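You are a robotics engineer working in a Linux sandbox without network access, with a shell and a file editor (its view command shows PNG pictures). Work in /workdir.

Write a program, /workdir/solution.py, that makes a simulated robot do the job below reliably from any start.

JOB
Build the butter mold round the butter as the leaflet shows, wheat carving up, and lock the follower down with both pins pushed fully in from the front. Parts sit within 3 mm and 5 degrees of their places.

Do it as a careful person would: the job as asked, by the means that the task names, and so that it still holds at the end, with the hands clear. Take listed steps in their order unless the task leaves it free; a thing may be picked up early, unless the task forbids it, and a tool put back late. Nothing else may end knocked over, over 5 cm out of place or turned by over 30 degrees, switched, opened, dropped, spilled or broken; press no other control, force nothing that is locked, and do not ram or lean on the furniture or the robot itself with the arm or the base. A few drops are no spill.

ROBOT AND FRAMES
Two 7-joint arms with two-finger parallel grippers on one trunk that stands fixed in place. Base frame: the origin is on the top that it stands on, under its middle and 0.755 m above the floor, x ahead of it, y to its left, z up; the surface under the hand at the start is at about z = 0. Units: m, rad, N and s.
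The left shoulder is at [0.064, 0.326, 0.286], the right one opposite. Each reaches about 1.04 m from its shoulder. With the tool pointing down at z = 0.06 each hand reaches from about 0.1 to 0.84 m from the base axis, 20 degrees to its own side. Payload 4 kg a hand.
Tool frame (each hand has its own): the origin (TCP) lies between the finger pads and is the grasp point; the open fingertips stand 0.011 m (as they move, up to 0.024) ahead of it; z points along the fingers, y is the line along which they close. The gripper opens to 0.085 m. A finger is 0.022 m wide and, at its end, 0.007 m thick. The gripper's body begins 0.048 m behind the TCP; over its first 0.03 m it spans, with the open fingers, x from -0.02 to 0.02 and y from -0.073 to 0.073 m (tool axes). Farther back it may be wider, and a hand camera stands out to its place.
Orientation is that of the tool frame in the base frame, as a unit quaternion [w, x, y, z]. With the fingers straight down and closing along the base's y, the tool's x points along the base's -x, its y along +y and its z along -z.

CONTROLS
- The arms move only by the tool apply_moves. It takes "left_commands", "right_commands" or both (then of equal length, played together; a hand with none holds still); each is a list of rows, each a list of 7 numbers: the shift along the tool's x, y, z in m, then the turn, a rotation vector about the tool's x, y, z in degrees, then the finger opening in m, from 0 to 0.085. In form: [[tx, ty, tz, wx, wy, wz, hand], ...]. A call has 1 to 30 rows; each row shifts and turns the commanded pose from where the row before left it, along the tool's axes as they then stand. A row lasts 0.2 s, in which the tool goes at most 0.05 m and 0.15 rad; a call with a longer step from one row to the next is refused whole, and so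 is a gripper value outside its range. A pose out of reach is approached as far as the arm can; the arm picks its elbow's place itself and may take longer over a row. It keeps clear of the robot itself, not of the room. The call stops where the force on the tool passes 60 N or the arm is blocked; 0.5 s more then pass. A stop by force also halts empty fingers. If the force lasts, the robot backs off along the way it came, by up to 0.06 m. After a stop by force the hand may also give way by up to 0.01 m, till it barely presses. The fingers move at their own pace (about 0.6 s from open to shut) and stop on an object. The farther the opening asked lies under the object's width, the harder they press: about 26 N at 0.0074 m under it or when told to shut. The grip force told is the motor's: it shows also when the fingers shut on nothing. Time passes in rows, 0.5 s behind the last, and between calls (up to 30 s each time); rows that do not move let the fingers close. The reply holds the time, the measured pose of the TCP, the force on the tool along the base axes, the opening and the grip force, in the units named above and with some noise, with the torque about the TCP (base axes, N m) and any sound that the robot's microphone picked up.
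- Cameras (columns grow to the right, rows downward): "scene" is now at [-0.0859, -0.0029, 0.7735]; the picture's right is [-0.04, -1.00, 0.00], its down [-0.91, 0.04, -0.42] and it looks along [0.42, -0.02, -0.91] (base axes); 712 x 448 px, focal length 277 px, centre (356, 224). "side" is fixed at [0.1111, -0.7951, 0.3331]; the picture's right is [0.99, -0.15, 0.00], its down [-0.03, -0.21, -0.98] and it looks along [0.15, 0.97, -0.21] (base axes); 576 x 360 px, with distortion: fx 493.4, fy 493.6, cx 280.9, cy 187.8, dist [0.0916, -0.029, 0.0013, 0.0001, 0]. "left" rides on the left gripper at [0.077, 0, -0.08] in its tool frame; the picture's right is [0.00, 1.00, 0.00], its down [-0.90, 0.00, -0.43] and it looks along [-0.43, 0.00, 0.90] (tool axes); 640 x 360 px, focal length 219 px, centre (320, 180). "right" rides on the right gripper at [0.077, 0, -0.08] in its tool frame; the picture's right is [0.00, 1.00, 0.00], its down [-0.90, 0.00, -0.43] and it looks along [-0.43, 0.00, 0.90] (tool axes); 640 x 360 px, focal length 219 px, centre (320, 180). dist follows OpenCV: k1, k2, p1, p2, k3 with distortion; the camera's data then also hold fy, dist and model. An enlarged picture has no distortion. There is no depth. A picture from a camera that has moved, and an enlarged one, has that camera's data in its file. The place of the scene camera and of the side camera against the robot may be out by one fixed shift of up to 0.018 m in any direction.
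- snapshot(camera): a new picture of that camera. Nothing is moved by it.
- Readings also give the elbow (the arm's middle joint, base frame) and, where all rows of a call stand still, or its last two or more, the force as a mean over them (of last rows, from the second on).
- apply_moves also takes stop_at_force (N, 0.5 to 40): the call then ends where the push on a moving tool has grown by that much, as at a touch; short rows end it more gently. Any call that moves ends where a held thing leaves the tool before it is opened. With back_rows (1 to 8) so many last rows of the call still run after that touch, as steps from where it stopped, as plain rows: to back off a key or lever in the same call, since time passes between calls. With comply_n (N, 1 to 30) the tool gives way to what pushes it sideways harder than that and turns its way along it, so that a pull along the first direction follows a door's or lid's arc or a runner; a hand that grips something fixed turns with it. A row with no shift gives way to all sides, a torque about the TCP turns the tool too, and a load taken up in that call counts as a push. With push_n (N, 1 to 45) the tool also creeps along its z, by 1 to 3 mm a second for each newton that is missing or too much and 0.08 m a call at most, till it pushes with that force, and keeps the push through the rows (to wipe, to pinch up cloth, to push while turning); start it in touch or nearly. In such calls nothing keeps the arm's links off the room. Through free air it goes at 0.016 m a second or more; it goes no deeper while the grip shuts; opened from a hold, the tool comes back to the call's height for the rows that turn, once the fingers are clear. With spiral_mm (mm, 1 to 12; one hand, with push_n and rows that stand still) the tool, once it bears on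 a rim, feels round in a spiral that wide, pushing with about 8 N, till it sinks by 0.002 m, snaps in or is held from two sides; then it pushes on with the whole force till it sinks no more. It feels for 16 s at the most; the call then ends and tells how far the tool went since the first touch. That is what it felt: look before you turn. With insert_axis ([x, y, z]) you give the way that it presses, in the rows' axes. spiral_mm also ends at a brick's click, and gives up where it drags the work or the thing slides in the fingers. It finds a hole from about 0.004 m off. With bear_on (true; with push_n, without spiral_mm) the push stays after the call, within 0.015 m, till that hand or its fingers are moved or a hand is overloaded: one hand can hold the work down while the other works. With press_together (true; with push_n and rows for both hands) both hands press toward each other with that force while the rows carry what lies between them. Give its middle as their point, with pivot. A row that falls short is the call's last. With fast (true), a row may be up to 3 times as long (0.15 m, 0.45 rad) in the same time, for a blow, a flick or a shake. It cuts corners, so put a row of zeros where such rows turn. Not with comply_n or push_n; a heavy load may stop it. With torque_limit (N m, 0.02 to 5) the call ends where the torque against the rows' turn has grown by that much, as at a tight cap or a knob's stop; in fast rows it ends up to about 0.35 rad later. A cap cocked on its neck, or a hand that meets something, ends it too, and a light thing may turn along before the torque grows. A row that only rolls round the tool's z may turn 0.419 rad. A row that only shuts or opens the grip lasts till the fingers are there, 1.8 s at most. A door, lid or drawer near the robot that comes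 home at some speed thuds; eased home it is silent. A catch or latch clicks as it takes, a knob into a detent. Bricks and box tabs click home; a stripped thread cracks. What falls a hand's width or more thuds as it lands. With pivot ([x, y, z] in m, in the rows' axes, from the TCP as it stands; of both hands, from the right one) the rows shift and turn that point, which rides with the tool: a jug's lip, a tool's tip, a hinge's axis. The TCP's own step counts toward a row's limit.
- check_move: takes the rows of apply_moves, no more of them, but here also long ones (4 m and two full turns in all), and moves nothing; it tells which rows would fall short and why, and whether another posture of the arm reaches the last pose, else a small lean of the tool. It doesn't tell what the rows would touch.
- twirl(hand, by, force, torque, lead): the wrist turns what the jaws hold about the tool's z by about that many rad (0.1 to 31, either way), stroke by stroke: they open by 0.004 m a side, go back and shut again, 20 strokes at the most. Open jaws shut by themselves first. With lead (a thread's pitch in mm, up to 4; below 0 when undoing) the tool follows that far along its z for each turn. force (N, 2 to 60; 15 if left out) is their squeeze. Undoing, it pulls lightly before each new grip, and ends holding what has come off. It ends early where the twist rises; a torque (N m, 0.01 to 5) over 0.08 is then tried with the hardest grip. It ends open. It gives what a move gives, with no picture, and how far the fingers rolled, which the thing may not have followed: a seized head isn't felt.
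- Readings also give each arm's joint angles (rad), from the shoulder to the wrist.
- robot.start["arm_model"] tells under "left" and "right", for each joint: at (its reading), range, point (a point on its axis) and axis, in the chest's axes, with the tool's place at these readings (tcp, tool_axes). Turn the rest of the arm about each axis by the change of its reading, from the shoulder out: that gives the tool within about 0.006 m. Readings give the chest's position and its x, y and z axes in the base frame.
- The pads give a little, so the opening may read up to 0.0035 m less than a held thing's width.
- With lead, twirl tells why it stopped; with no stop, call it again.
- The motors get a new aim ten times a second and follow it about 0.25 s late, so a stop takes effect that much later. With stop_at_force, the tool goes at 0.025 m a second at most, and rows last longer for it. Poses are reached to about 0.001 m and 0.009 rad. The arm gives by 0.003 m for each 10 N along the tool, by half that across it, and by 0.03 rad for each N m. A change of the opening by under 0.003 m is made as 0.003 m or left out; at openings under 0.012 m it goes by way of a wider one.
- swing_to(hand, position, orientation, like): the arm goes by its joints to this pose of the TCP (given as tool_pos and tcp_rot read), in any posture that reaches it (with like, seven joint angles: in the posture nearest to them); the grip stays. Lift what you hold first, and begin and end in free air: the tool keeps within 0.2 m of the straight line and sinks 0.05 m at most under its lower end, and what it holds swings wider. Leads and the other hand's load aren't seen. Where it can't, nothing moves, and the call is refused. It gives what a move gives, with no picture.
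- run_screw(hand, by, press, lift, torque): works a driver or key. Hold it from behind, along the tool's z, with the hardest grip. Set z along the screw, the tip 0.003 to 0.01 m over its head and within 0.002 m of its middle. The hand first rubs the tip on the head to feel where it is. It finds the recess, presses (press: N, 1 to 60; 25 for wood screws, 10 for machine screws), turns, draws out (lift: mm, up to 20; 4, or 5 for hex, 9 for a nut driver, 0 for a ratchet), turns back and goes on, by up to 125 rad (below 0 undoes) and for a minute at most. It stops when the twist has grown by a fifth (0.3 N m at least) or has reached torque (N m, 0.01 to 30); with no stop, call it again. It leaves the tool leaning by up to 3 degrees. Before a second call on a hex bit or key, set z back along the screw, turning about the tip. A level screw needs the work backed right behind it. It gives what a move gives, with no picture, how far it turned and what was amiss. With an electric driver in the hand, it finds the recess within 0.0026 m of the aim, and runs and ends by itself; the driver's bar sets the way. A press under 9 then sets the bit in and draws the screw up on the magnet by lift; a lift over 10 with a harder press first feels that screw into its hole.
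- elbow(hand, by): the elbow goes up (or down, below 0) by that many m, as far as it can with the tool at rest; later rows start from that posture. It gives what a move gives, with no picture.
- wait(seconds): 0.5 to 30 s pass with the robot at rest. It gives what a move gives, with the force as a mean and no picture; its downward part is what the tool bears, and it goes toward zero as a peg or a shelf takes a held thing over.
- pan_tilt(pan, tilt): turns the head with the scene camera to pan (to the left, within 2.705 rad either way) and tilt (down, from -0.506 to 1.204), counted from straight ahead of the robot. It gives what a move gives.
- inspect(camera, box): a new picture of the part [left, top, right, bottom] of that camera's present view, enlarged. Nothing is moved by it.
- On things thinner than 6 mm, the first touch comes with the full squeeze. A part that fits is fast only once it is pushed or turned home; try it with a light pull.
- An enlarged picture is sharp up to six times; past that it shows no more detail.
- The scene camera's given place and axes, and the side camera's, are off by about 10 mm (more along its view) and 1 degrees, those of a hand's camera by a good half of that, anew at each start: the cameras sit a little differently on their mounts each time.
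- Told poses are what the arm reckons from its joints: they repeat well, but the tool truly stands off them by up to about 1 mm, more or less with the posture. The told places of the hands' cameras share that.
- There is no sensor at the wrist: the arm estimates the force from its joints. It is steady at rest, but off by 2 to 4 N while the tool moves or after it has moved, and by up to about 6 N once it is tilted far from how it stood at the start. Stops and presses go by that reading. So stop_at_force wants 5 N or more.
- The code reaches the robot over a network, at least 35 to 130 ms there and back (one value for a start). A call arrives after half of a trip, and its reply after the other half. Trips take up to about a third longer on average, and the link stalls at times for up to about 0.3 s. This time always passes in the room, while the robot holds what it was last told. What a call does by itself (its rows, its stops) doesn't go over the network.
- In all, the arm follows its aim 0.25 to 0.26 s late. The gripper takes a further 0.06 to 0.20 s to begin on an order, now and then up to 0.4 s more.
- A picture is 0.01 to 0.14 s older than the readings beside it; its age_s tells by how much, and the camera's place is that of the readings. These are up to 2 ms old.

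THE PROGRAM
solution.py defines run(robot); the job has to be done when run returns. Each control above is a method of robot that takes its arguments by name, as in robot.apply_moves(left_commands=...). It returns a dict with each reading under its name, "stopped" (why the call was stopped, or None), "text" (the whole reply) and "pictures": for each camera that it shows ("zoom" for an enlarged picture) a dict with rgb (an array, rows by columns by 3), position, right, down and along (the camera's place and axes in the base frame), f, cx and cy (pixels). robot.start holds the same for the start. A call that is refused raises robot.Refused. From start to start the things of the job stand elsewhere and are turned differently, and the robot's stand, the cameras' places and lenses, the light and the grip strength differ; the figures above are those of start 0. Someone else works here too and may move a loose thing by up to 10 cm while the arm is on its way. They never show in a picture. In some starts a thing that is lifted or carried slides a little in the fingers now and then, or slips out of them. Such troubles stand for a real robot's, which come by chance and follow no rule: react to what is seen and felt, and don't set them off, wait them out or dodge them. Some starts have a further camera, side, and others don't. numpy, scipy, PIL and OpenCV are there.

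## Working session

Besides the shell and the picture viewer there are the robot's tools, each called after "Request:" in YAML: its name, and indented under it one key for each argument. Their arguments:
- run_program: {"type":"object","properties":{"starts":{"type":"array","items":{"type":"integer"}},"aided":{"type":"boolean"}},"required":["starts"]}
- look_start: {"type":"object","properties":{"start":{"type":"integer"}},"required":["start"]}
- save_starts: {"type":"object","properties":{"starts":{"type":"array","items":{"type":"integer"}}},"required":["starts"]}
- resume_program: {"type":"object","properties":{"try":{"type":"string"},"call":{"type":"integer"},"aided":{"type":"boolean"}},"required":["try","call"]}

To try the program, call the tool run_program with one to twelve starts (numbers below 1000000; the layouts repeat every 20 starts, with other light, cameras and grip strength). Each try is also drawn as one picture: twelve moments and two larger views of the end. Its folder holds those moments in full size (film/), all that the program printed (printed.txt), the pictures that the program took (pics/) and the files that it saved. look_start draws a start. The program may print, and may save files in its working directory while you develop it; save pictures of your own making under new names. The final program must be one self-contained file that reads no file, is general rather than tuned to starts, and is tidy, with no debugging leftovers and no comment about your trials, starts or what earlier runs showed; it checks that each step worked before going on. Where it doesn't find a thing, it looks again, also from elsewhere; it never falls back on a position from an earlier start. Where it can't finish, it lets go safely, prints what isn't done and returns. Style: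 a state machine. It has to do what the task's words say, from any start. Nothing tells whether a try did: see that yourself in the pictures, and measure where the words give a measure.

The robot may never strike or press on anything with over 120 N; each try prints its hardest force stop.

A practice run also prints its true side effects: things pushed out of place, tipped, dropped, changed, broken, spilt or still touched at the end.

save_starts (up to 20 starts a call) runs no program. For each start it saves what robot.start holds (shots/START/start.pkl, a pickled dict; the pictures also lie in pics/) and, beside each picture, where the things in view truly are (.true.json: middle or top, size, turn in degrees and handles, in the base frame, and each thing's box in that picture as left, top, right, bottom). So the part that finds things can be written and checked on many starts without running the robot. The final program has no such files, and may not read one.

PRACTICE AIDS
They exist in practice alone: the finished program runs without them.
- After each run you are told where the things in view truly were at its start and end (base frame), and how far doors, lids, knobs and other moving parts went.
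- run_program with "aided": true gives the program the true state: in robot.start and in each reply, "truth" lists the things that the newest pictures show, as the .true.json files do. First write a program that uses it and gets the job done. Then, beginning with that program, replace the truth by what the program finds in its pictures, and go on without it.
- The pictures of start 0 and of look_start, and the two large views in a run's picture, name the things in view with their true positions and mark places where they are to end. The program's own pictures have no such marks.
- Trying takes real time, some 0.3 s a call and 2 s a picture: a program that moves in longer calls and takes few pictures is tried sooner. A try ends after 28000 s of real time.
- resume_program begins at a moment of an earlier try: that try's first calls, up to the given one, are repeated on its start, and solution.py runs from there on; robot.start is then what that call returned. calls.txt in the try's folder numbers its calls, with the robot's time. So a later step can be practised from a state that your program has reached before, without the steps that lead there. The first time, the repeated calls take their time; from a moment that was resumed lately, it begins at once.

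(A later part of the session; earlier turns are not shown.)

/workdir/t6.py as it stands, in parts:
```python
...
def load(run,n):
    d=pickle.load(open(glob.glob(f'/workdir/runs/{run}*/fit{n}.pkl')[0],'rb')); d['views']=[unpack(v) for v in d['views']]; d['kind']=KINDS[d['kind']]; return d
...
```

```bash
cd /workdir && sed -n 1,420p src/e_job.py
```

```text
# ---------------------------------------------------------------- finding things

WORK_MIDDLE, WORK_EXTENT = (0.28, 0.0), (0.22, 0.47)
SURE = 0.5              # the belief from which a thing counts as seen
LOOSE = spread(8, 8, 8, 6, 6, 6)
FIXED = np.zeros(6)


@dataclass(eq=False)
class Part:
    kind: Kind
    pose: np.ndarray
    surveyed: bool = False

    @property
    def solid(self):
        return self.pose, self.kind.shape.bulk

    @property
    def corners(self):
        return apply(self.pose, self.kind.shape.corners)

    @property
    def extent(self):
        return np.array([self.corners.min(0), self.corners.max(0)])

    @property
    def middle(self):
        return self.extent.mean(0)

    def in_sight(self, view, solids):
        return view.shows(apply(self.pose, self.kind.shape.core), solids).mean() > 0.5

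    def covers(self, other):
        """Whether the other's middle lies on this part, as seen from above."""
        return clearance(np.array([[*other.middle[:2], self.middle[2]]]), [self.solid]) < 10 * MM


def around(points, margin):
    """The corners of a box that holds the points with a margin."""
    return cloud(np.stack([points.min(0) - margin, points.max(0) + margin], -1)[None], 10.0)


def levelled(pose, height):
    """The pose set upright at a height, with its x turned away from the robot."""
    yaw = np.degrees(np.arctan2(pose[1, 0], pose[0, 0]))
    return shift(*pose[:2, 3], height) @ turn('z', (yaw + 90) % 180 - 90)


def best_fit(kind, guesses, views, doubt, reach, solids=(), rating=belief):
    """Fit a part from each guess; gives the belief and the pose of the best fit."""
    poses = [fit(kind.shape, guess, views, doubt, reach, solids) for guess in guesses]
    return surest((rating(kind.shape, kind.tint, pose, views, solids), pose) for pose in poses)


def surest(fits):
    return max(fits, key=lambda found: found[0])


def loose_fit(kind, guesses, views, doubt, reach, solids):
    """The best fit of a part that lies about."""
    sure, pose = best_fit(kind, guesses, views, doubt, reach, solids, lone_belief)
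    return sure, rolled_level(pose) if kind is PIN else pose


def staying_level(pose, any_height):
    """The doubt about a part that lies level like this."""
    plumb = np.abs(pose[2, :3]) > 0.5
    return LOOSE * np.r_[~plumb | any_height, plumb]


def righted(kind, pose):
    """The pose tipped about the part's middle until one of its axes stands plumb."""
    axis = pose[:3, np.abs(pose[2, :3]).argmax()]
    tipping = np.cross(axis * np.sign(axis[2]), [0, 0, 1])
    middle = shift(*Part(kind, pose).middle)
    return middle @ twist(np.r_[0, 0, 0, unit(tipping) * np.arcsin(np.linalg.norm(tipping))]) @ inv(middle) @ pose


def resting_fit(kind, guesses, views, reach, solids):
    """Fit a part from nearby. A small tilt hardly shows, so it counts as level unless a tilt fits clearly better."""
    if kind is PIN:
        return loose_fit(kind, guesses, views, LOOSE, reach, solids)
    upright = [righted(kind, guess) for guess in guesses]
    level = surest(loose_fit(kind, [pose], views, staying_level(pose, True), reach, solids) for pose in upright)
    leaning = [*guesses, *(level[1] @ turn(axis, degrees) for degrees in (10, -10) for axis in 'xy')]
    tilted = loose_fit(kind, leaning, views, LOOSE, reach, solids)
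    clearly = tilted[0] > level[0] + 0.04 and apart(tilted[1], righted(kind, tilted[1]))[1] > 6.5
    return tilted if clearly else level


def blank(kind, pose, views, solids):
    """Whether the part is the block, and its upper face lacks the wheat: dark marks that lie askew to the grain."""
    if kind is not BLOCK:
        return False
    face = apply(pose, np.stack(np.meshgrid(np.arange(-38, 39), np.arange(-17, 18), [12]), -1)[:, :, 0] * MM)
    marks = []
    for view in views:
        light = np.log(view.sample(view.project(face)).mean(-1) + 0.02).astype(np.float32)
        dark = cv2.morphologyEx(light, cv2.MORPH_BLACKHAT, np.ones((1, 9)))
        marks += list(dark.ravel()[view.shows(face.reshape(-1, 3), [*solids, (pose, BLOCK_SHAPE.boxes)])] > 0.1)
    return len(marks) > 500 and np.mean(marks) < 0.1


def free_fit(kind, near, views, slab, solids):
    """Fit a part that may lie any way up, at a pose or somewhere near it."""
    def evidence(found):
        return found[0] * sum(len(view.outline(kind.shape, found[1], solids)[0]) for view in views) ** 0.5

    guesses = [Part(kind, near)]
    for pose in hunt(kind.shape, kind.tint, views, guesses[0].middle, apply(slab, BOARD_CORNERS), solids):
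        part = Part(kind, pose)
        if len(guesses) < 9 and all(cdist(part.corners, other.corners).min(1).max() > 9 * MM for other in guesses):
            guesses += [part, Part(kind, flipped(kind, pose))]
    for view in views[:2]:
        level = search(kind, view, guesses[0].middle, (0.12, 0.12), [BOARD_TOP, 0.0], solids, 2)
        guesses += [Part(kind, pose) for _, pose in level[:2]]
    sure, pose = max((loose_fit(kind, [part.pose], views, LOOSE, 7 * MM, solids) for part in guesses), key=evidence)
    if kind in (BLOCK, BUTTER) and pose[2, 2] < 0:
        pose = flipped(kind, pose)
    return sure, flipped(kind, pose) if blank(kind, pose, views, solids) else pose


def search(kind, view, middle, extent, grounds, solids=(), count=5):
    """Parts of a kind lying around a middle, on one of the ground heights: (belief, pose), the surest first."""
    found = []
    for ground, rest in itertools.product(grounds, kind.rests):
        for place in spot(view, rest.plan, ground + rest.top, kind.tint, middle, extent, count):
            guesses = [place @ shift(z=ground) @ pose for pose in rest.poses]
            doubt = LOOSE if kind in (PIN, SLAB) else staying_level(guesses[0], False)
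            sure, pose = loose_fit(kind, guesses, [view], doubt, 6 * MM, solids)
            if sure > SURE and np.mean([clearance(point[None], solids) < 0 for point in apply(pose, kind.shape.core[::9])]) < 0.2:
                found.append((sure, pose))
    return sorted(found, key=lambda item: -item[0])


def hand_eye(views, sightings):
    """A camera's correction on its mount, and the slab's pose, from the slab as seen in each view."""
    def unpack(values):
        return twist(values[:6]), levelled(sightings[0], SLAB_TOP) @ twist([*values[6:8], 0, 0, 0, values[8]])

    def misses(values):
        mount, slab = unpack(values)
        seen = [untwist(inv(slab) @ view.pose @ mount @ inv(view.pose) @ pose) for view, pose in zip(views, sightings)]
        return np.r_[np.ravel(seen / spread(1, 1, 1, 1, 1, 0.5)), values[:6] / spread(6, 6, 12, 1, 1, 1)]

    return unpack(least_squares(misses, np.zeros(9), loss='soft_l1').x)


# ---------------------------------------------------------------- the job

@dataclass(eq=False)
class Grasp:
    cost: float
    name: tuple             # tells this way of taking the part from the others
    arm: Arm
    grip: Grip
    variant: np.ndarray     # the turn of the part that leaves its look unchanged, under which it is taken
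    hold: np.ndarray        # the tool's pose in the part's axes
    back: np.ndarray        # the side from which the tool comes, in the part's axes
    place: np.ndarray       # where the part is let go, in the slab's axes


class GiveUp(Exception):
    pass


class Job:
    """The state machine: each state is a method that returns the next state."""

    TRIES = 10

    def __init__(self, robot):
        self.rig = Rig(robot)
        self.slab = None            # the pose of the slab's top
        self.placed = {}            # the steps done: their parts' poses in the slab's axes
        self.mold = SLAB            # the look of the slab with these parts
        self.loose = []             # the parts known to lie about
        self.stands = []            # the emptied racks and cradles
        self.mistaken = []          # what looked like a part from afar only
        self.step = self.part = self.grasp = self.holding = None
        self.tries, self.failed_grasps = 0, []

    def run(self):
        state = self.prepare
        try:
            while state:
                state = state()
        except (GiveUp, self.rig.robot.Refused) as reason:
            self.give_up(reason)

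    # ------------------------------------------------------------ what is where

    def parts(self):
        """Everything known to stand there, but for the part at hand."""
        built = [Part(step.kind, self.slab @ pose) for step, pose in self.placed.items()]
        return [Part(SLAB, self.slab), *built, *(part for part in self.loose if part is not self.part)]

    def solids(self):
        return [part.solid for part in self.parts()]

    def obstacles(self):
        """The solids, the stands, and a fence before the leaflet and what is beside it."""
        return [*self.solids(), *self.stands, (shift(self.slab[0, 3]), box_grid([(280, 600, -800, 800, 0, 400)]))]

    def skyline(self, start, end, margin=0.13):
        """The height of the tallest thing near the way from one pose to another."""
        way = np.linspace(start[:2, 3], end[:2, 3], 20)
        corners = np.vstack([part.corners for part in [*self.parts(), *self.loose]])
        near = np.linalg.norm(corners[:, None, :2] - way, axis=-1).min(1) < margin
        return corners[near, 2].max(initial=SLAB_TOP)

    def way(self, start, end, hanging=0.025):
        """Waypoints over everything, for a tool with something hanging that far below it."""
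        return route(start, end, self.skyline(start, end) + hanging + 0.03)

    def park(self, *arms):
        for arm in arms:
            arm.park(self.skyline(arm.aim, arm.parking) + 0.06 if self.slab is not None else 0.3)

    def work_area(self):
        return around(np.array([[*WORK_MIDDLE, 0.04]]), np.array([*WORK_EXTENT, 0.04]))

    def other_views(self):
        """Pictures from elsewhere, for when the scene camera doesn't show a thing."""
        yield self.rig.scene.look()
        for arm in self.rig.arms:
            for x, y in ((0.26, 0.26), (0.30, 0.05), (0.24, -0.16)):
                tool = shift(x, y * arm.side, 0.24) @ turn('z', 180) @ DOWN
                if arm.reaches(*route(arm.aim, tool, 0.24)) and arm.travel(*route(arm.aim, tool, 0.24)):
                    yield arm.camera.look()
            self.park(arm)

    def before_mold(self):
        """The solids that may hide some of the mold."""
        return [part.solid for part in {*self.loose, self.part} if part]

    def measure_mold(self, view):
        """Follow the mold, which stands loose, in a picture of the working hand. Tells whether it was seen."""
        sure, pose = best_fit(self.mold, [self.slab], [view], spread(3, 3, 0.7, 0.1, 0.1, 1), 5 * MM, self.before_mold())
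        if sure < 0.7:
            for _, found in search(self.mold, view, self.slab[:3, 3], (0.12, 0.12), [BOARD_TOP], self.before_mold())[:1]:
                sure, pose = best_fit(self.mold, [self.slab, levelled(found, SLAB_TOP)], [view],
                                      spread(3, 3, 0.7, 0.1, 0.1, 1), 5 * MM, self.before_mold())
        if sure > SURE:
            self.slab = pose
        return sure > SURE

    def align(self, view):
        """Correct a picture's pose by the mold in it. Tells whether the mold is where it was."""
        fit(self.mold.shape, self.slab, [view], FIXED, 4 * MM, self.before_mold(), spread(2, 2, 2, 0.15, 0.15, 0.15))
        return support(self.mold.shape, self.slab, [view], self.before_mold()) > 0.6

    def both_views(self, arm):
        """The mold and the part at hand, seen by the working hand and from the side by the other."""
        own = arm.camera.look()
        self.measure_mold(own)
        side = self.rig.other(arm).camera.look(np.vstack([Part(SLAB, self.slab).corners, around(self.part.corners, 0.01)]))
        return [own, side] if self.align(side) else [own]

    def watch(self, arm):
        """Bring a hand to where its camera looks at the mold from the side."""
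        middle = self.slab[:3, 3] + [-0.03 if self.step.kind is PIN else 0, 0, 0.05]
        for x, y, z in ((0.12, 0.33, 0.23), (0.16, 0.38, 0.25), (0.06, 0.40, 0.27)):
            tool = arm.camera.facing(middle + [x, y * arm.side, z], middle)
            if apart(arm.aim, tool)[0] < 0.02 or (arm.reaches(tool) and arm.travel(tool)):
                return

    def overlook(self, arm):
        """Bring a hand upright over the mold, its camera on another side each time."""
        pin = self.step.kind is PIN
        height = max(0.16, self.skyline(arm.aim, self.slab, 0.08) + 0.05, self.part.corners[:, 2].max() + 0.05)
        ahead = 0 if pin else heading(arm.aim)
        for yaw in (90 * arm.side, -90 * arm.side, 180) if pin else (0, 90, -90):
            tool = shift(self.slab[0, 3] - 0.025 * pin, self.slab[1, 3], height) @ turn('z', ahead + yaw) @ DOWN
            way = at_height(arm.aim, max(arm.aim[2, 3], height)), tool
            if arm.reaches(*way):
                arm.travel(*way)
                yield

    # ------------------------------------------------------------ states: getting ready

    def prepare(self):
        self.rig.turn_head(0.0, 1.13)
        self.park(*self.rig.arms)
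        return self.find_slab

    def find_slab(self):
        scene_view = self.rig.scene.look(self.work_area())
        for view in itertools.chain([scene_view], self.other_views()):
            found = search(SLAB, view, WORK_MIDDLE, WORK_EXTENT, [BOARD_TOP])
            if found:
                self.slab = levelled(found[0][1], SLAB_TOP)
                break
        else:
            raise GiveUp('the slab was not found')
        for arm in self.rig.arms:
            self.park(self.rig.other(arm))
            if not any(self.calibrate(arm) for _ in range(3)):
                raise GiveUp(f'the {arm.name} camera does not show the slab')
        self.park(*self.rig.arms)
        self.calibrate_scene()
        return self.next_step

    def calibrate(self, arm):
        """Learn how a hand's camera sits, by looking at the slab from all sides."""
        arm.camera.mount, views, sightings = np.eye(4), [], []
        ahead = arm.azimuth(self.slab @ DOWN) + 180 * arm.side
        for y, z, yaw in ((0.06, 0.19, 0), (0, 0.19, 130), (0, 0.16, 45), (0, 0.19, -45), (0, 0.16, -130), (-0.06, 0.18, 0)):
            tool = shift(self.slab[0, 3], self.slab[1, 3] + y * arm.side, z) @ turn('z', ahead + yaw * arm.side) @ DOWN
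            arm.travel(*route(arm.aim, tool, z))
            view = arm.camera.look()
            found = search(SLAB, view, self.slab[:3, 3], (0.06, 0.06), [BOARD_TOP], count=3)
            if found:
                pose = found[0][1]
                views.append(view)
                sightings.append(pose if (inv(levelled(pose, 0)) @ pose)[0, 0] > 0 else pose @ HALF_TURN)
                self.slab = levelled(pose, SLAB_TOP)
        if len(views) < 4:
            return False
        mount, slab = hand_eye(views, sightings)
        told = views[0].pose
        for view in views:
            view.pose = view.pose @ mount
        self.slab = fit(SLAB_SHAPE, slab, views, spread(3, 3, 0, 0, 0, 1), 3 * MM, mount_doubt=spread(3, 3, 3, 0.5, 0.5, 0.5))
        arm.camera.mount = inv(told) @ views[0].pose
        arm.camera.learn_grey(self.slab, views)
        return support(SLAB_SHAPE, self.slab, views) > 0.7

    def calibrate_scene(self):
        view = self.rig.scene.look(self.work_area())
        told = view.pose
        for _, pose in search(SLAB, view, self.slab[:3, 3], (0.06, 0.06), [BOARD_TOP])[:1]:
            view.pose = shift(*self.slab[:3, 3] - pose[:3, 3]) @ told
            fit(SLAB_SHAPE, self.slab, [view], FIXED, 4 * MM, mount_doubt=spread(12, 12, 15, 0.8, 0.8, 0.8))
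            self.rig.scene.mount = inv(told) @ view.pose
            self.rig.scene.learn_grey(self.slab, [view])

    # ------------------------------------------------------------ states: fetching a part

    def next_step(self):
        self.step = next((step for step in STEPS if step not in self.placed), None)
        self.part, self.tries, self.failed_grasps = None, 0, []
        return self.find_part if self.step else self.finish

    def count_try(self):
        self.tries += 1
        if self.tries > self.TRIES:
            raise GiveUp(f'{self.step.name} could not be found or put in')

    def find_part(self):
        self.park(*self.rig.arms)
        self.part, kind = None, self.step.kind
        view = self.rig.scene.look(self.work_area())
        self.loose = [part for part in self.loose if self.still_there(part, view)]
        for other in dict.fromkeys(step.kind for step in STEPS if step.kind is not PIN or kind is PIN or self.tries):
            self.take_stock(other, view, [BOARD_TOP])
        for view in itertools.chain([view], self.other_views()):
            if not self.candidates():
                self.take_stock(kind, view, [BOARD_TOP, 0.0, SLAB_TOP])
            if self.candidates():
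                return self.plan_grasp
        self.count_try()
        self.part, self.mistaken = Part(kind, self.slab @ shift(0.035, 0.2 * (self.tries % 3 - 1))), []
        return self.survey

    def survey(self):
        """Look all round the place where the part at hand was last, as it isn't there or lies in some odd way."""
        self.park(*self.rig.arms)
        kind, middle, views = self.step.kind, self.part.middle, []
        self.loose = [part for part in self.loose if part is not self.part]
        arm = min(self.rig.arms, key=lambda arm: abs(np.linalg.norm(middle[:2] - arm.shoulder[:2]) - 0.45))
        for yaw in (45, 135, 225, 315):
            tool = shift(*middle[:2], 0.2) @ turn('z', arm.azimuth(shift(*middle) @ DOWN) + yaw * arm.side) @ DOWN @ shift(0.05)
            way = route(arm.aim, shift(x=max(0.0, 0.17 - tool[0, 3])) @ tool, 0.2)
            if arm.reaches(*way) and arm.travel(*way):
                views.append(arm.camera.look())
        sure, pose = free_fit(kind, self.part.pose, views, self.slab, self.solids()) if len(views) > 1 else (0.0, None)
        if sure < SURE:
            self.mistaken.append(self.part)
            return self.find_part
        self.part = Part(kind, pose, surveyed=True)
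        self.loose = [part for part in self.loose if not (part.kind is kind and part.covers(self.part))]
        if state := self.judge():
            return state
        self.loose.append(self.part)
        return self.find_part

    def candidates(self):
        """The parts that would do for this step, the nearest to the mold first."""
        return sorted((part for part in self.loose if part.kind is self.step.kind),
                      key=lambda part: np.linalg.norm(part.middle - self.slab[:3, 3]))

    def still_there(self, part, view):
        solids = [other.solid for other in self.parts() if other is not part]
        if (part.surveyed and part.kind is self.step.kind) or not part.in_sight(view, solids):
            return True
        sure, pose = best_fit(part.kind, [part.pose], [view], spread(4, 4, 2, 1, 1, 2), 4 * MM, solids)
        return sure > SURE and apart(pose, part.pose)[0] < 7 * MM

    def take_stock(self, kind, view, grounds):
        """Add the parts of a kind that a picture shows and that aren't known yet."""
        def missing():
            wanted = sum(step.kind is kind and step not in self.placed for step in STEPS)
            return wanted > sum(part.kind is kind for part in self.loose)

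        if missing():
            for _, pose in search(kind, view, WORK_MIDDLE, WORK_EXTENT, grounds, self.solids(), count=8):
                part = Part(kind, pose)
                known = [other for other in self.loose + self.mistaken if other.kind is kind]
                afloat = part.corners[:, 2].min() > SLAB_TOP - 8 * MM and not Part(SLAB, self.slab).covers(part)
                if missing() and part.in_sight(view, self.solids()) and not afloat and not any(other.covers(part) for other in known):
                    self.loose.append(part)

    def room(self, points, obstacles):
        """How far the points of a hand at the part keep from the obstacles; not at all if they touch the ground."""
        ground = min(self.part.corners[:, 2].min(), BOARD_TOP)
        return clearance(points, obstacles) if points[:, 2].min() > ground + 1 * MM else -np.inf
```

```bash
cd /workdir && sed -n 420,812p src/e_job.py; cat src/z_dev.py
```

```text
        return clearance(points, obstacles) if points[:, 2].min() > ground + 1 * MM else -np.inf

    def grasps(self, arms, beside=()):
        """The ways to take the part at hand and put it in its place."""
        kind, grip, place = self.step.kind, self.step.kind.grip, self.step.place
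        if kind is PIN:
            variants = [(turn('x', roll), abs(roll) * 0.015) for roll in (0, 25, -25)]
            turns = [(lean, yaw, abs(lean) * 0.015 + (yaw == 0) * 0.4) for lean in (0, 20, 35, 45, -20) for yaw in (180, 0)]
        else:
            variants = [(np.eye(4), 0), (HALF_TURN, 0)]
            turns = [(lean, yaw, abs(lean) * 0.03 + yaw * 0.002) for lean in (0, 20, -20, 35, -35)
                     for yaw in ((0, 90) if kind is FOLLOWER else (0,)) if not (lean and yaw)]
        obstacles, hand = self.obstacles(), cloud(hand_boxes(grip.opening), 0.008)
        for offset, tips, (lean, yaw, turn_cost) in itertools.product(grip.offsets, grip.tips, turns):
            hold = grip.hold(offset, tips, lean, yaw)
            points = apply(hold, hand)
            if kind is PIN:
                places = [shift(-short * MM) @ place for short in range(8, 20, 2)]
                places = [pose for pose in places if clearance(apply(self.slab @ pose, points), obstacles) > 1.5 * MM][:1]
            else:
                places = [place, place @ HALF_TURN]
            places = [(pose, clearance(apply(self.slab @ pose, points), obstacles)) for pose in places]
            for v, (variant, variant_cost) in enumerate(variants):
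                source = self.part.pose @ variant
                taking = self.room(apply(source, points), [*obstacles, *beside])
                for (pose, putting), arm in itertools.product(places, arms):
                    room, tools = min(taking, putting), (source @ hold, self.slab @ pose @ hold)
                    ease = min(arm.ease(shift(z=z) @ tool) for tool in tools for z in (0, 0.08))
                    if room > -1 * MM and ease > -0.4:
                        cost = (turn_cost + variant_cost + abs(offset) * 0.01 + 1.2 * grip.tips.index(tips) - ease
                                + 3 * (1 - self.part.pose[2, 2]) - 250 * min(room, 4 * MM) + 0.001 * abs(arm.winding(tools[0]) - arm.winding(tools[1])))
                        yield Grasp(cost, (arm.name, offset, lean, yaw, v), arm, grip, variant, hold, np.eye(3)[2], pose)

    def rescues(self):
        """The ways to pick up the part at hand where it lies awkwardly, and to hold it out to the other hand."""
        kind, obstacles = self.step.kind, [*self.obstacles(), self.part.solid]
        for g, grip in enumerate(kind.rescues):
            hand = cloud(hand_boxes(grip.opening), 0.008)
            for offset, tips, lean, yaw in itertools.product(grip.offsets, grip.tips, (0, 20, -20, 45, -45), (0, 180)):
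                hold = grip.hold(offset, tips, lean, yaw)
                for variant in kind.twins:
                    tool = self.part.pose @ variant @ hold
                    room = self.room(apply(tool, hand), obstacles) if tool[2, 2] < -0.65 else -np.inf
                    for arm in self.rig.arms if room > 0 else ():
                        taking = min(arm.ease(shift(z=z) @ tool) for z in (0, 0.08))
                        cost = (3 + abs(lean) * 0.02 + abs(offset) * 0.01 + 0.6 * (grip.tips.index(tips) + g)
                                + 2 * (1 + tool[2, 2]) - 400 * min(room, 5 * MM))
                        for ease, meeting in self.meetings(arm, grip, hold):
                            if (ease := min(ease, taking)) > -0.4:
                                yield Grasp(cost - ease, (arm.name, offset, g), arm, grip, variant, hold, -hold[:3, 2], meeting)

    def meetings(self, giver, grip, hold):
        """Places for handing the part over, with the two hands leaning alike; each with its ease."""
        usual, taker, side = self.step.kind.grip, self.rig.other(giver), grip.axes[:3, 2]
        across, up = unit(side - [0, 0, 1]), unit(side + [0, 0, 1] + 1e-3 * grip.axes[:3, 0])
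        tipped = turn('z', 90 - 90 * giver.side) @ frame(rotation=[np.cross(across, up), across, up])
        for x, yaw in itertools.product((0.33, 0.39), (0, 25, -25, 45, -45)):
            pose = shift(x, np.clip(self.part.middle[1], -0.18, 0.18), 0.19) @ turn('z', yaw) @ tipped
            taking = max(taker.ease(pose @ usual.hold(0, usual.tips[0], 0, turned)) for turned in (0, 180))
            yield min(giver.ease(pose @ hold), taking) - 0.005 * abs(yaw), inv(self.slab) @ pose

    def choose(self, grasps, way):
        """Settle on a grasp for which the arm reaches all the way: one of the best, else of a sample of the rest."""
        ranked = sorted(grasps, key=lambda grasp: grasp.cost + 0.7 * self.failed_grasps.count(grasp.name))
        for self.grasp in ranked[:15] + ranked[15::len(ranked) // 60 + 1]:
            if self.grasp.arm.reaches(*way()):
                return True
        return False

    def plan_grasp(self):
        def whole_way():
            viewpoint, tool = self.viewpoint(), self.taking()
            return [*self.way(self.grasp.arm.aim, viewpoint), at_height(self.taking(0.04), viewpoint[2, 3]), tool,
                    *self.carrying(tool), *self.lining_up()]

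        self.count_try()
        self.park(*self.rig.arms)
        for self.part in self.candidates():
            if self.choose([*self.grasps(self.rig.arms), *(self.rescues() if self.part.surveyed else ())], whole_way):
                return self.approach
            if not self.part.surveyed:
                return self.survey
        self.loose = [part for part in self.loose if part.kind is not self.step.kind]
        return self.find_part

    def taking(self, back=0.0):
        """The tool's pose at the part at hand, or that far back on its way there."""
        return self.part.pose @ self.grasp.variant @ shift(*back * self.grasp.back) @ self.grasp.hold

    def handing(self):
        return self.grasp.grip is not self.step.kind.grip

    def viewpoint(self):
        """A pose for a first look at the part at hand, from a little to the side."""
        tool = self.taking(0.09)
        over = at_height(tool, max(self.skyline(tool, tool) + 0.055, tool[2, 3]))
        aside = [shift(*0.05 * side * unit(tool[:3, 1] * [1, 1, 0])) @ over for side in (1, -1)]
        return max(aside, key=lambda pose: self.grasp.arm.ease(pose) + 8 * min(pose[0, 3], 0.25) - 2 * abs(pose[1, 3]))

    def lining_up(self):
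        """The tool's poses with the part lined up before its place, and in its place."""
        end = self.slab @ self.grasp.place @ self.grasp.hold
        if self.handing():
            return [end, end]
        if self.step.kind is PIN:
            return [self.slab @ shift(-PIN_TRAVEL) @ self.step.place @ self.grasp.hold, end]
        return [shift(z=self.step.kind.hover) @ end, end]

    def carrying(self, start):
        """Waypoints for carrying the part from a pose to well over its place."""
        end = shift(z=0.045 if self.step.kind is PIN else 0.03) @ self.lining_up()[0]
        hanging = end[2, 3] - apply(end @ inv(self.grasp.hold), self.step.kind.shape.corners)[:, 2].min()
        return self.way(start, end, max(hanging, 0.025))

    def approach(self):
        """Look at the part from two sides on the way down to it."""
        arm, part, kind = self.grasp.arm, self.part, self.step.kind
        if not arm.travel(*self.way(arm.aim, self.viewpoint()), opening=self.grasp.grip.opening):
            return self.grasp_failed()
        solids, planned = self.solids(), part.pose
        first = arm.camera.look(around(part.corners, 0.03))
        sure, pose = resting_fit(kind, [planned], [first], 8 * MM, solids)
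        found = [] if part.surveyed else search(kind, first, part.middle, (0.03, 0.03), [BOARD_TOP, 0.0], solids, 3)
        if found and found[0][0] > sure + 0.01:
            sure, pose = found[0][0], nearest_twin(kind, found[0][1], planned)
        if sure < SURE:
            return self.survey
        part.pose = pose
        if apart(part.pose, planned)[0] > 0.025 or apart(part.pose, planned)[1] > 25:
            return self.plan_grasp
        over = self.taking(self.standoff())
        if not arm.travel(at_height(over, max(arm.aim[2, 3], over[2, 3])), over, step=0.02):
            return self.grasp_failed()
        second = arm.camera.look(around(part.corners, 0.012))
        guesses = [shift(*depth * MM * unit(first.eye - part.middle)) @ part.pose for depth in (0, 5, -5, 10, -10)]
        _, pose = resting_fit(kind, guesses, [first, second], 4 * MM, solids)
        if belief(kind.shape, kind.tint, pose, [second], solids) < SURE or blank(kind, pose, [first, second], solids):
            return self.survey
        part.pose = pose
        return self.take

    def standoff(self):
        """How far back on its way the fingertips are well clear of the part at hand."""
        grasp = self.grasp
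        tips = apply(grasp.hold, [0, 0, fingertip(grasp.grip.opening)])
        return max(((self.step.kind.shape.corners - tips) @ grasp.back).max() + 0.012, 0.02)

    def grasp_failed(self):
        self.failed_grasps.append(self.grasp.name)
        return self.survey

    def take(self):
        arm, part, kind = self.grasp.arm, self.part, self.step.kind
        over, tool = self.taking(self.standoff()), self.taking()
        if self.room(apply(tool, cloud(hand_boxes(arm.opening), 0.008)), self.obstacles()) < -1.5 * MM:
            return self.plan_grasp
        if not arm.move(over, tool, step=0.005, guard=7):
            arm.move(over)
            return self.grasp_failed()
        sure, pose = best_fit(kind, [part.pose], [arm.camera.look()], spread(4, 4, 1, 1, 1, 3), 5 * MM, self.solids())
        if sure < 0.7 * SURE or apart(pose, part.pose)[0] > 4 * MM:
            arm.move(over)
            return self.survey
        if kind is BUTTER:
            arm.pinch(kind.grip.width)
        else:
            arm.grip(0.0)
        if not self.holds():
            arm.grip(self.grasp.grip.opening)
            arm.move(over)
            return self.grasp_failed()
        if kind.stand is not None and self.tries == 1:
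            self.stands.append((part.pose, kind.stand))
        self.loose.remove(part)
        self.holding, self.mistaken = tool, []
        return self.carry

    def holds(self):
        return self.grasp.arm.holds(self.grasp.grip.width)

    def hand_over(self):
        """Take the part from the hand that holds it out, in the grip for putting it in."""
        given, giver, taker = self.grasp, self.grasp.arm, self.rig.other(self.grasp.arm)
        self.part.pose = giver.pose @ inv(given.hold)
        if self.choose(self.grasps([taker], [giver.solid]), lambda: [self.taking(0.09), self.taking()]) and self.close_in(giver):
            giver.grip(given.grip.opening)
            giver.move(giver.aim @ shift(z=-0.06), step=0.015)
            giver.travel(giver.parking)
            self.holding = self.slab @ SPARE_PLACE @ self.grasp.hold
            return self.carry
        taker.travel(taker.aim @ shift(z=-0.07), taker.parking)
        self.grasp = given
        return self.put_back if self.holds() else self.dropped

    def close_in(self, giver):
        """Look at the part in the giver's hand, and grip it. Tells whether the other hand has it."""
        arm, part, views = self.grasp.arm, self.part, [giver.camera.look()]
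        for back in (0.09, self.standoff()):
            if not arm.travel(self.taking(back), opening=self.grasp.grip.opening):
                return False
            views.append(arm.camera.look(around(part.corners, 0.02)))
            guesses = [part.pose, *(part.pose @ turn(axis, degrees) for axis in 'xyz' for degrees in (6, -6))]
            sure, part.pose = best_fit(part.kind, guesses, views, LOOSE, 6 * MM)
            if sure < SURE:
                return False
        if not arm.move(self.taking(self.standoff()), self.taking(), step=0.005, guard=7):
            return False
        arm.grip(0.0)
        if not self.holds():
            arm.grip(self.grasp.grip.opening)
        return self.holds()

    # ------------------------------------------------------------ states: putting it in

    def carry(self):
        arm = self.grasp.arm
        if arm.move(shift(z=0.015) @ arm.aim, step=0.008):
            arm.travel(*self.carrying(arm.aim))
        if not self.holds():
            return self.dropped
        if self.handing():
            return self.hand_over
        self.watch(self.rig.other(arm))
        return self.insert

    def dropped(self):
        print(f'{self.step.name} slipped out of the fingers; looking for it')
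        arm, self.holding = self.grasp.arm, None
        self.part.pose = arm.pose @ inv(self.grasp.hold)
        arm.move(shift(z=0.03) @ arm.aim, opening=self.grasp.grip.opening)
        return self.check if np.linalg.norm((self.part.pose - self.slab)[:2, 3]) < 0.07 else self.survey

    def measure_hold(self):
        """See how the part sits in the fingers, where it may have slid. Tells whether it was seen."""
        arm, kind = self.grasp.arm, self.step.kind
        doubt = {PIN: spread(3, 1, 4, 0, 5, 1), FOLLOWER: spread(2, 2, 4, 4, 4, 4)}.get(kind, spread(3, 0.5, 4, 0.5, 4, 0.5))
        if kind is BUTTER:
            kind = replace(kind, shape=butter_shape(arm.width / MM))
        self.part.pose = arm.pose @ inv(self.grasp.hold)
        views = self.both_views(arm)
        sure, pose = best_fit(kind, [self.part.pose], views, doubt, 4 * MM, self.solids())
        if sure < 0.8 or apart(pose, self.part.pose)[0] > 2 * MM:
            guesses = [shift(z=-slide * MM) @ self.part.pose for slide in range(-4, 29, 4)]
            guesses += [shift(*side * MM * arm.pose[:3, 0]) @ self.part.pose for side in (5, -5)]
            sure, pose = best_fit(kind, guesses, views, doubt, 4 * MM, self.solids())
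        if sure > SURE:
            self.part.pose, self.grasp.hold = pose, inv(pose) @ arm.pose
        return sure > SURE

    def insert(self):
        arm, kind = self.grasp.arm, self.step.kind
        for attempt in range(5):
            if not self.holds():
                return self.dropped
            if not self.measure_hold():
                arm.travel(shift(z=0.01) @ arm.aim)
                continue
            start, end = self.lining_up()
            if attempt == 0 or apart(arm.aim, start)[0] > 4 * MM:
                arm.travel(at_height(start, max(start[2, 3], arm.aim[2, 3])), start, step=0.015)
                if not (self.holds() and self.measure_hold()):
                    continue
                start, end = self.lining_up()
            first_bit = shift(*0.003 * unit(end[:3, 3] - start[:3, 3])) @ start
            arm.move(first_bit, shift(z=-kind.press) @ end, step=0.005, guard=7)
            if apart(arm.pose, end)[0] < 2.5 * MM or not self.holds():
                return self.let_go
            arm.travel(start, step=0.01)
        return self.put_back

    def put_back(self):
        """Return the part to where it was taken, to take it anew."""
        arm = self.grasp.arm
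        self.failed_grasps.append(self.grasp.name)
        arm.travel(*self.way(arm.aim, shift(z=0.04) @ self.holding, 0.09))
        arm.move(self.holding, step=0.005, guard=7)
        arm.grip(self.grasp.grip.opening)
        self.part.pose, self.holding = arm.pose @ inv(self.grasp.hold), None
        return self.survey

    def let_go(self):
        arm, kind = self.grasp.arm, self.step.kind
        self.part.pose = arm.pose @ inv(self.grasp.hold)
        arm.grip(kind.grip.opening)
        self.holding = None
        if kind is PIN:
            arm.move(self.slab @ shift(-0.022) @ inv(self.slab) @ arm.aim, step=0.01)
        arm.move(shift(z=0.02) @ arm.aim, step=0.008)
        return self.check

    def check(self):
        """See whether the part that was let go sits in its place; where it doesn't show, look from other sides."""
        arm, kind = self.grasp.arm, self.step.kind
        for _ in self.overlook(arm):
            views = self.both_views(arm)
            goal = nearest_twin(kind, self.slab @ self.step.place, self.part.pose)
            if kind is PIN:
                guesses, doubt = [goal @ shift(-out * MM) for out in range(0, 45, 4)], spread(4, 1, 1, 0, 1, 1)
            else:
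                guesses = [self.part.pose, *(shift(z=high * MM) @ goal for high in (0, 4, 8))]
                doubt = spread(3, 3, 3, 3, 3, 3)
            sure, pose = best_fit(kind, guesses, views, doubt, 3.5 * MM, self.solids())
            if sure > SURE:
                break
        else:
            return self.survey
        self.part.pose = flipped(kind, pose) if blank(kind, pose, views[:1], self.solids()) else pose
        return self.judge() or self.survey

    def judge(self):
        """The next state, if the part at hand sits in its place or is a pin that sticks out of it."""
        kind, pose = self.step.kind, self.part.pose
        goal = nearest_twin(kind, self.slab @ self.step.place, pose)
        out = -(inv(goal) @ pose)[0, 3]
        if kind is PIN and 1.2 * MM < out < 60 * MM:
            distance, angle = apart(goal @ shift(-out), pose)
            return self.push_pin if distance < 5 * MM and angle < 8 else None
        distance, angle = apart(goal, pose)
        if distance < 2.5 * MM and angle < 4:
            self.placed[self.step] = inv(self.slab) @ pose
            self.mold = mold_of(self.placed)
            return self.next_step
        return None

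    def push_pin(self):
        """Push the pin home with the side of the shut fingers."""
        self.count_try()
        home = self.slab @ self.step.place
        out = (inv(home) @ self.part.pose)[0, 3]
        worker = self.grasp.arm
        for arm, yaw in itertools.product((worker, self.rig.other(worker)), (180, 0)):
            if arm is not self.grasp.arm:
                self.park(worker, arm)
                self.grasp.arm = arm
            fingers = shift(-0.054 - 0.011, 0, fingertip(0.0) - 0.007) @ turn('z', yaw) @ DOWN
            behind, end = home @ shift(out - 0.010) @ fingers, home @ shift(2.5 * MM) @ fingers
            over = at_height(behind, 0.17)
            there = self.way(arm.aim, over) if arm is not worker else [at_height(arm.aim, 0.17), over]
            if arm.reaches(*there, behind, end):
                arm.travel(*there, opening=0.0)
                if arm.travel(behind, step=0.02):
                    arm.move(end, step=0.0015, guard=6)
                arm.move(behind, over, step=0.02)
                arm.grip(0.03)
                self.watch(self.rig.other(arm))
                return self.check
        raise GiveUp(f'{self.step.name} is out of reach for pushing')

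    # ------------------------------------------------------------ states: ending

    def finish(self):
        """With the hands clear, see that the walls, the follower and the pins have stayed in their places."""
        self.park(*self.rig.arms)
        view = self.rig.scene.look(around(Part(SLAB, self.slab).corners, 0.05))
        self.align(view)
        built = {step: Part(step.kind, self.slab @ pose) for step, pose in self.placed.items()}
        for step, part in built.items():
            others = [Part(SLAB, self.slab).solid, *(other.solid for other in built.values() if other is not part)]
            if step.kind not in (BLOCK, BUTTER):
                sure, pose = best_fit(step.kind, [part.pose], [view], spread(2, 2, 2, 1, 1, 1), 3 * MM, others)
                if sure < 0.5 * SURE or apart(pose, part.pose)[0] > 4 * MM:
                    del self.placed[step]
        if len(self.placed) < len(STEPS):
            raise GiveUp('not every part has stayed in its place')
        print('The mold is built and both pins are in.')

    def give_up(self, reason):
        try:
            if self.holding is not None:
                self.put_back()
            self.park(*self.rig.arms)
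        except self.rig.robot.Refused:
            print('The arms could not be moved aside.')
        print(f'Stopped: {reason}. Not done:', ', '.join(step.name for step in STEPS if step not in self.placed))


def rolled_level(pose):
    """The pose of a round thing, rolled about its x so that its y lies level."""
    return pose @ turn('x', np.degrees(np.arctan2(-pose[2, 1], pose[2, 2])))


def flipped(kind, pose):
    """The pose turned upside down, end over end, with the body of the part staying in its place."""
    return pose @ shift(z=10 * MM if kind is FOLLOWER else Part(kind, np.eye(4)).extent[:, 2].sum()) @ turn('y', 180)


def nearest_twin(kind, pose, other):
    """Of the poses under which a part looks the same, the one nearest to another."""
    return pose if kind is PIN else min((pose, pose @ HALF_TURN), key=lambda twin: apart(twin, other)[1])


def run(robot):
    Job(robot).run()


# ---- development logging
import pickle, time, os
np.set_printoptions(precision=1, suppress=True, linewidth=220)
K6 = np.array([1e3, 1e3, 1e3, 57.296, 57.296, 57.296])
LOG = open('log.txt', 'w', buffering=1); TRUTH = {}; COUNT = [0]
def log(*a): print(*a, file=LOG)
KEY = {'wheat': BLOCK, 'short': SHORT, 'long': LONG, 'worked': BUTTER, 'follower': FOLLOWER, 'pin': PIN, 'slab': SLAB}
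class Spy:
    def __init__(s, robot): s.robot = robot; s.start = robot.start; s.Refused = robot.Refused; s.n = 0; s.last = {}
    def __getattr__(s, name):
        def call(**kw):
            s.n += 1
            try: r = getattr(s.robot, name)(**kw)
            except s.Refused as e: log('    REFUSED', name, e); raise
            if name == 'check_move' and 'fall short' in r['text']: log('    check:', r['text'].replace(' hand would fall short', '')[:110])
            if r.get('stopped'): log(f'    #{s.n} {name} stopped:', r['stopped'][:95])
            if name == 'swing_to': log('    swing', kw['hand'], s.last.get(kw['hand'] + '_joint angles'), '->', r[kw['hand'] + '_joint angles'])
            if 'clock' in r:
                s.last = r
                ex = [l for l in r['text'].split('\n') if not l.startswith(('stopped', 'left', 'right', 'chest', 'head', 'clock'))]
                if ex: log(f'    #{s.n} text', str(ex)[:200])
            if r.get('truth') and r.get('pictures'):
                t = r['truth']; t = t['things'] if isinstance(t, dict) else t
                for k, kind in KEY.items():
                    new = [u for u in t if k in u['name']]
                    if new: TRUTH[kind] = new
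            return r
        return call
def versus(kind, pose):
    kind = KINDS.get(kind.name, SLAB)
    if kind not in TRUTH: return ''
    b = kind.shape.corners; c = apply(pose, (b.min(0) + b.max(0)) / 2)
    if kind is SLAB: c = c + [0, 0, 0.003]
    t = min(TRUTH[kind], key=lambda t: np.linalg.norm(t['centre'] - c))
    return f"err {(c - t['centre']) * 1000} (true yaw {t['yaw']} tilt {t['tilt']})"
def ptxt(pose):
    e = Rotation.from_matrix(pose[:3, :3]).as_euler('ZYX', degrees=True)
    return f'{pose[:3, 3] * 1000} {e}'
def pack(v): return dict(png=cv2.imencode('.png', v.raw)[1], pose=v.pose, f=v.f, centre=v.centre, covers=v.covers, grey=v.grey)
_vinit = View.__init__
def vinit(s, picture, *a, **k): _vinit(s, picture, *a, **k); s.raw = picture['rgb']
View.__init__ = vinit
_best = best_fit
def best_fit(kind, guesses, views, doubt, reach, solids=(), rating=belief):
    import sys
    sure, pose = _best(kind, guesses, views, doubt, reach, solids, rating)
    return note(sys._getframe(1).f_code.co_name, kind, guesses, views, doubt, reach, solids, sure, pose)
_resting = resting_fit
def resting_fit(kind, guesses, views, reach, solids):
    import sys
    sure, pose = _resting(kind, guesses, views, reach, solids)
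    return note(sys._getframe(1).f_code.co_name, kind, guesses, views, LOOSE, reach, solids, sure, pose)
def note(who, kind, guesses, views, doubt, reach, solids, sure, pose):
    if who not in ('search', 'loose_fit', '<genexpr>', 'free_fit') and (who != 'still_there' or sure < 0.65):
        COUNT[0] += 1
        log(f'    [{COUNT[0]}] {who} {kind.name} {sure:.2f}', [round(float(belief(kind.shape, kind.tint, pose, [v], solids)), 2) for v in views] if len(views) > 1 else '', ptxt(pose), versus(kind, pose))
        if who not in ('measure_mold', 'still_there') or sure < 0.6:
            pickle.dump(dict(kind=kind.name, guesses=guesses, views=[pack(v) for v in views], doubt=doubt, reach=reach, solids=solids, pose=pose, truth=TRUTH.get(kind)), open(f'fit{COUNT[0]}.pkl', 'wb'))
    return sure, pose
_free = free_fit
def free_fit(kind, near, views, slab, solids):
    t = time.time(); sure, pose = _free(kind, near, views, slab, solids); log('    free_fit took', round(time.time() - t))
    return note('survey', kind, near, views, LOOSE, 0, solids, sure, pose)
_search = search
def search(kind, view, middle, extent, *a, **k):
    found = _search(kind, view, middle, extent, *a, **k)
    if kind is not SLAB or not found or found[0][0] < 0.75:
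        log('    search', kind.name, extent[0], [(round(float(s), 2), *(p[:3, 3] * 1000).round().astype(int).tolist()) for s, p in found[:4]])
    return found
_pinch = Arm.pinch
STROKES = []
_grip = Arm.grip
def grip(s, o): _grip(s, o); STROKES.append(f"{o * 1000:.1f}>{s.width * 1000:.1f}:{s.read('gripper_force')}")
Arm.grip = grip
def pinch(s, w): STROKES.clear(); r = _pinch(s, w); log('    pinch', ' '.join(STROKES)); return r
Arm.pinch = pinch
_move = Arm.move
def move(s, *t, **k):
    ok = _move(s, *t, **k)
    if not ok or k.get('guard'): log('    move', s.name, ok, 'off', (s.pose[:3, 3] - t[-1][:3, 3]) * 1000, round(apart(s.pose, t[-1])[1], 1), s.read('force'), s.read('joint angles') if not k.get('guard') else '')
    return ok
Arm.move = move
KINDS = {k.name: k for k in (SLAB, BLOCK, SHORT, LONG, BUTTER, FOLLOWER, PIN)}
def cams(job): return (job.rig.scene, *(a.camera for a in job.rig.arms))
def save(job, spy):
    start = {k: v for k, v in dict(spy.start).items() if k != 'pictures'}; start['pictures'] = {k: dict(v) for k, v in spy.start['pictures'].items()}
    return dict(n=spy.n, start=start, readings={k: v for k, v in job.rig.readings.items() if k != 'pictures'}, cams=[(c.mount, c.grey, c.whole.pose) for c in cams(job)], arms=[(a.aim, a.opening) for a in job.rig.arms],
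                slab=job.slab, placed={STEPS.index(k): v for k, v in job.placed.items()}, loose=[(p.kind.name, p.pose) for p in job.loose], stands=job.stands)
def restore(job, st):
    job.rig.readings = st['readings']; job.slab = st['slab']; job.placed = {STEPS[k]: v for k, v in st['placed'].items()}; job.mold = mold_of(job.placed)
    job.loose = [Part(KINDS[k], p) for k, p in st['loose']]; job.stands = st.get('stands', [])
    for c, v in zip(cams(job), st['cams']): c.mount, c.grey, c.whole.pose = v
    for a, v in zip(job.rig.arms, st['arms']): a.aim, a.opening = v
RESUME = UNTIL = HOOK = LOST = None
def run(robot):
    spy = Spy(robot); t0 = time.time(); trail = []
    if RESUME:
        st = pickle.load(open(RESUME, 'rb')); spy.start = st['start']; job = Job(spy); restore(job, st); spy.n = st['n']
    else: job = Job(spy)
    for name in STATES:
        def wrap(f=getattr(job, name), name=name):
            trail.append(name)
            if name == 'next_step': pickle.dump(save(job, spy), open(f'state{spy.n}.pkl', 'wb')); return f()
            log(f"{name} #{spy.n} t={job.rig.readings['clock']} real={time.time() - t0:.0f}", job.step.name if job.step and name == 'find_part' else '',
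                job.grasp.name if name == 'approach' else '', (ptxt(job.part.pose), versus(job.part.kind, job.part.pose)) if name == 'take' else '',
                (job.grasp.arm.width, job.grasp.arm.read('gripper_force')) if name in ('carry', 'insert', 'dropped', 'hand_over') else '')
            return f()
        setattr(job, name, wrap)
    if RESUME: job.prepare = job.next_step
    if LOST:
        job.step = next(s for s in STEPS if s not in job.placed); job.rig.readings = spy.wait(seconds=0.5)
        for a in job.rig.arms: a.aim, a.opening = a.pose, min(a.width, OPEN)
        for k, p in LOST[1:]:
            p = min((q for q in job.loose if q.kind is k), key=lambda q: np.linalg.norm(q.middle[:2] - np.array(p) * MM), default=None)
            if p: job.loose.remove(p); k.stand is None or job.stands.append((p.pose, k.stand))
        job.part = Part(job.step.kind, shift(*np.array(LOST[0]) * MM)); job.prepare = job.survey
    if HOOK: HOOK(job, spy)
    if UNTIL is not None:
        inner = job.next_step
        job.next_step = lambda: inner() if len(job.placed) < UNTIL else None
    job.run()
    for c in (job.rig.scene, *(a.camera for a in job.rig.arms)): log(c.name, untwist(c.mount) * K6, np.array(c.grey) * 100)
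    for s, p in job.placed.items(): log(s.name, untwist(inv(nearest_twin(s.kind, s.place, p)) @ p) * K6)
    print({n: trail.count(n) for n in ('find_part', 'approach', 'carry', 'dropped', 'put_back', 'push_pin', 'hand_over', 'survey')}, round(time.time() - t0))
STATES = [n for n in 'next_step prepare find_slab find_part plan_grasp approach take carry dropped insert put_back let_go check push_pin finish hand_over survey'.split() if hasattr(Job, n)]
```

```bash
cd /workdir && ls shots | head -30; ls shots/0 shots/0/pics 2>/dev/null | head -30; python3 -c "
import json,glob
f=glob.glob('shots/0/**/*scene*.true.json',recursive=True)[0]
d=json.load(open(f))
t=d['things'] if isinstance(d,dict) else d
for u in t: print(u)
"
```

```text
0
1
10
11
12
13
14
15
16
17
18
19
2
3
4
5
6
7
8
9
shots/0:
pics
start.pkl

shots/0/pics:
000_left.json
000_left.png
000_left.true.json
000_right.json
000_right.png
000_right.true.json
000_scene.json
000_scene.png
000_scene.true.json
000_side.json
000_side.png
000_side.true.json
{'name': 'carved wheat block', 'centre': [0.168, 0.223, 0.017], 'size': [0.1, 0.054, 0.012], 'yaw': 142.0, 'tilt': 11, 'foot_top_z': [0.0, 0.033], 'box': [260, 229, 297, 268]}
{'name': 'short end wall', 'centre': [0.355, 0.315, 0.046], 'size': [0.108, 0.012, 0.068], 'yaw': 0.0, 'tilt': 0, 'foot_top_z': [0.012, 0.08], 'box': [242, 166, 258, 208]}
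{'name': 'long side wall', 'centre': [0.33, -0.185, 0.046], 'size': [0.18, 0.012, 0.068], 'yaw': -90.0, 'tilt': 0, 'foot_top_z': [0.012, 0.08], 'box': [385, 181, 449, 198]}
{'name': 'locking pin', 'centre': [0.236, -0.14, 0.03], 'size': [0.016, 0.016, 0.108], 'yaw': -90.0, 'tilt': 90, 'foot_top_z': [0.022, 0.038], 'box': [401, 204, 408, 238]}
{'name': 'short end wall', 'centre': [0.355, 0.25, 0.046], 'size': [0.108, 0.012, 0.068], 'yaw': 0.0, 'tilt': 0, 'foot_top_z': [0.012, 0.08], 'box': [265, 166, 278, 208]}
{'name': 'long side wall', 'centre': [0.395, -0.185, 0.046], 'size': [0.18, 0.012, 0.068], 'yaw': -90.0, 'tilt': 0, 'foot_top_z': [0.012, 0.08], 'box': [384, 162, 446, 180]}
{'name': 'locking pin', 'centre': [0.236, -0.215, 0.03], 'size': [0.016, 0.016, 0.108], 'yaw': -90.0, 'tilt': 90, 'foot_top_z': [0.022, 0.038], 'box': [426, 203, 434, 238]}
{'name': 'worked butter', 'centre': [0.388, 0.095, 0.023], 'size': [0.095, 0.05, 0.022], 'yaw': -90.0, 'tilt': 0, 'foot_top_z': [0.012, 0.034], 'box': [309, 172, 339, 189]}
{'name': 'follower', 'centre': [0.3, 0.185, 0.039], 'size': [0.101, 0.055, 0.054], 'yaw': 0.0, 'tilt': 0, 'foot_top_z': [0.012, 0.066], 'box': [284, 191, 304, 222]}
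{'name': 'dinner candle', 'centre': [0.685, 0.422, 0.238], 'size': [0.241, 0.021, 0.022], 'yaw': 118.0, 'tilt': 92, 'foot_top_z': [0.117, 0.359]}
{'name': 'butter making board', 'centre': [0.3, 0.03, 0.017], 'size': [0.64, 0.25, 0.034], 'yaw': -90.0, 'tilt': 0, 'foot_top_z': [0.0, 0.034], 'box': [236, 171, 456, 249]}
{'name': 'soapstone slab', 'centre': [0.265, 0.03, 0.028], 'size': [0.21, 0.132, 0.032], 'yaw': -90.0, 'tilt': 0, 'foot_top_z': [0.012, 0.044], 'box': [309, 192, 383, 238]}
{'name': 'leaflet', 'centre': [0.665, 0.1, 0.133], 'size': [0.42, 0.193, 0.265], 'yaw': -90.0, 'tilt': 0, 'foot_top_z': [0.0, 0.265], 'box': [240, 33, 388, 141]}
```

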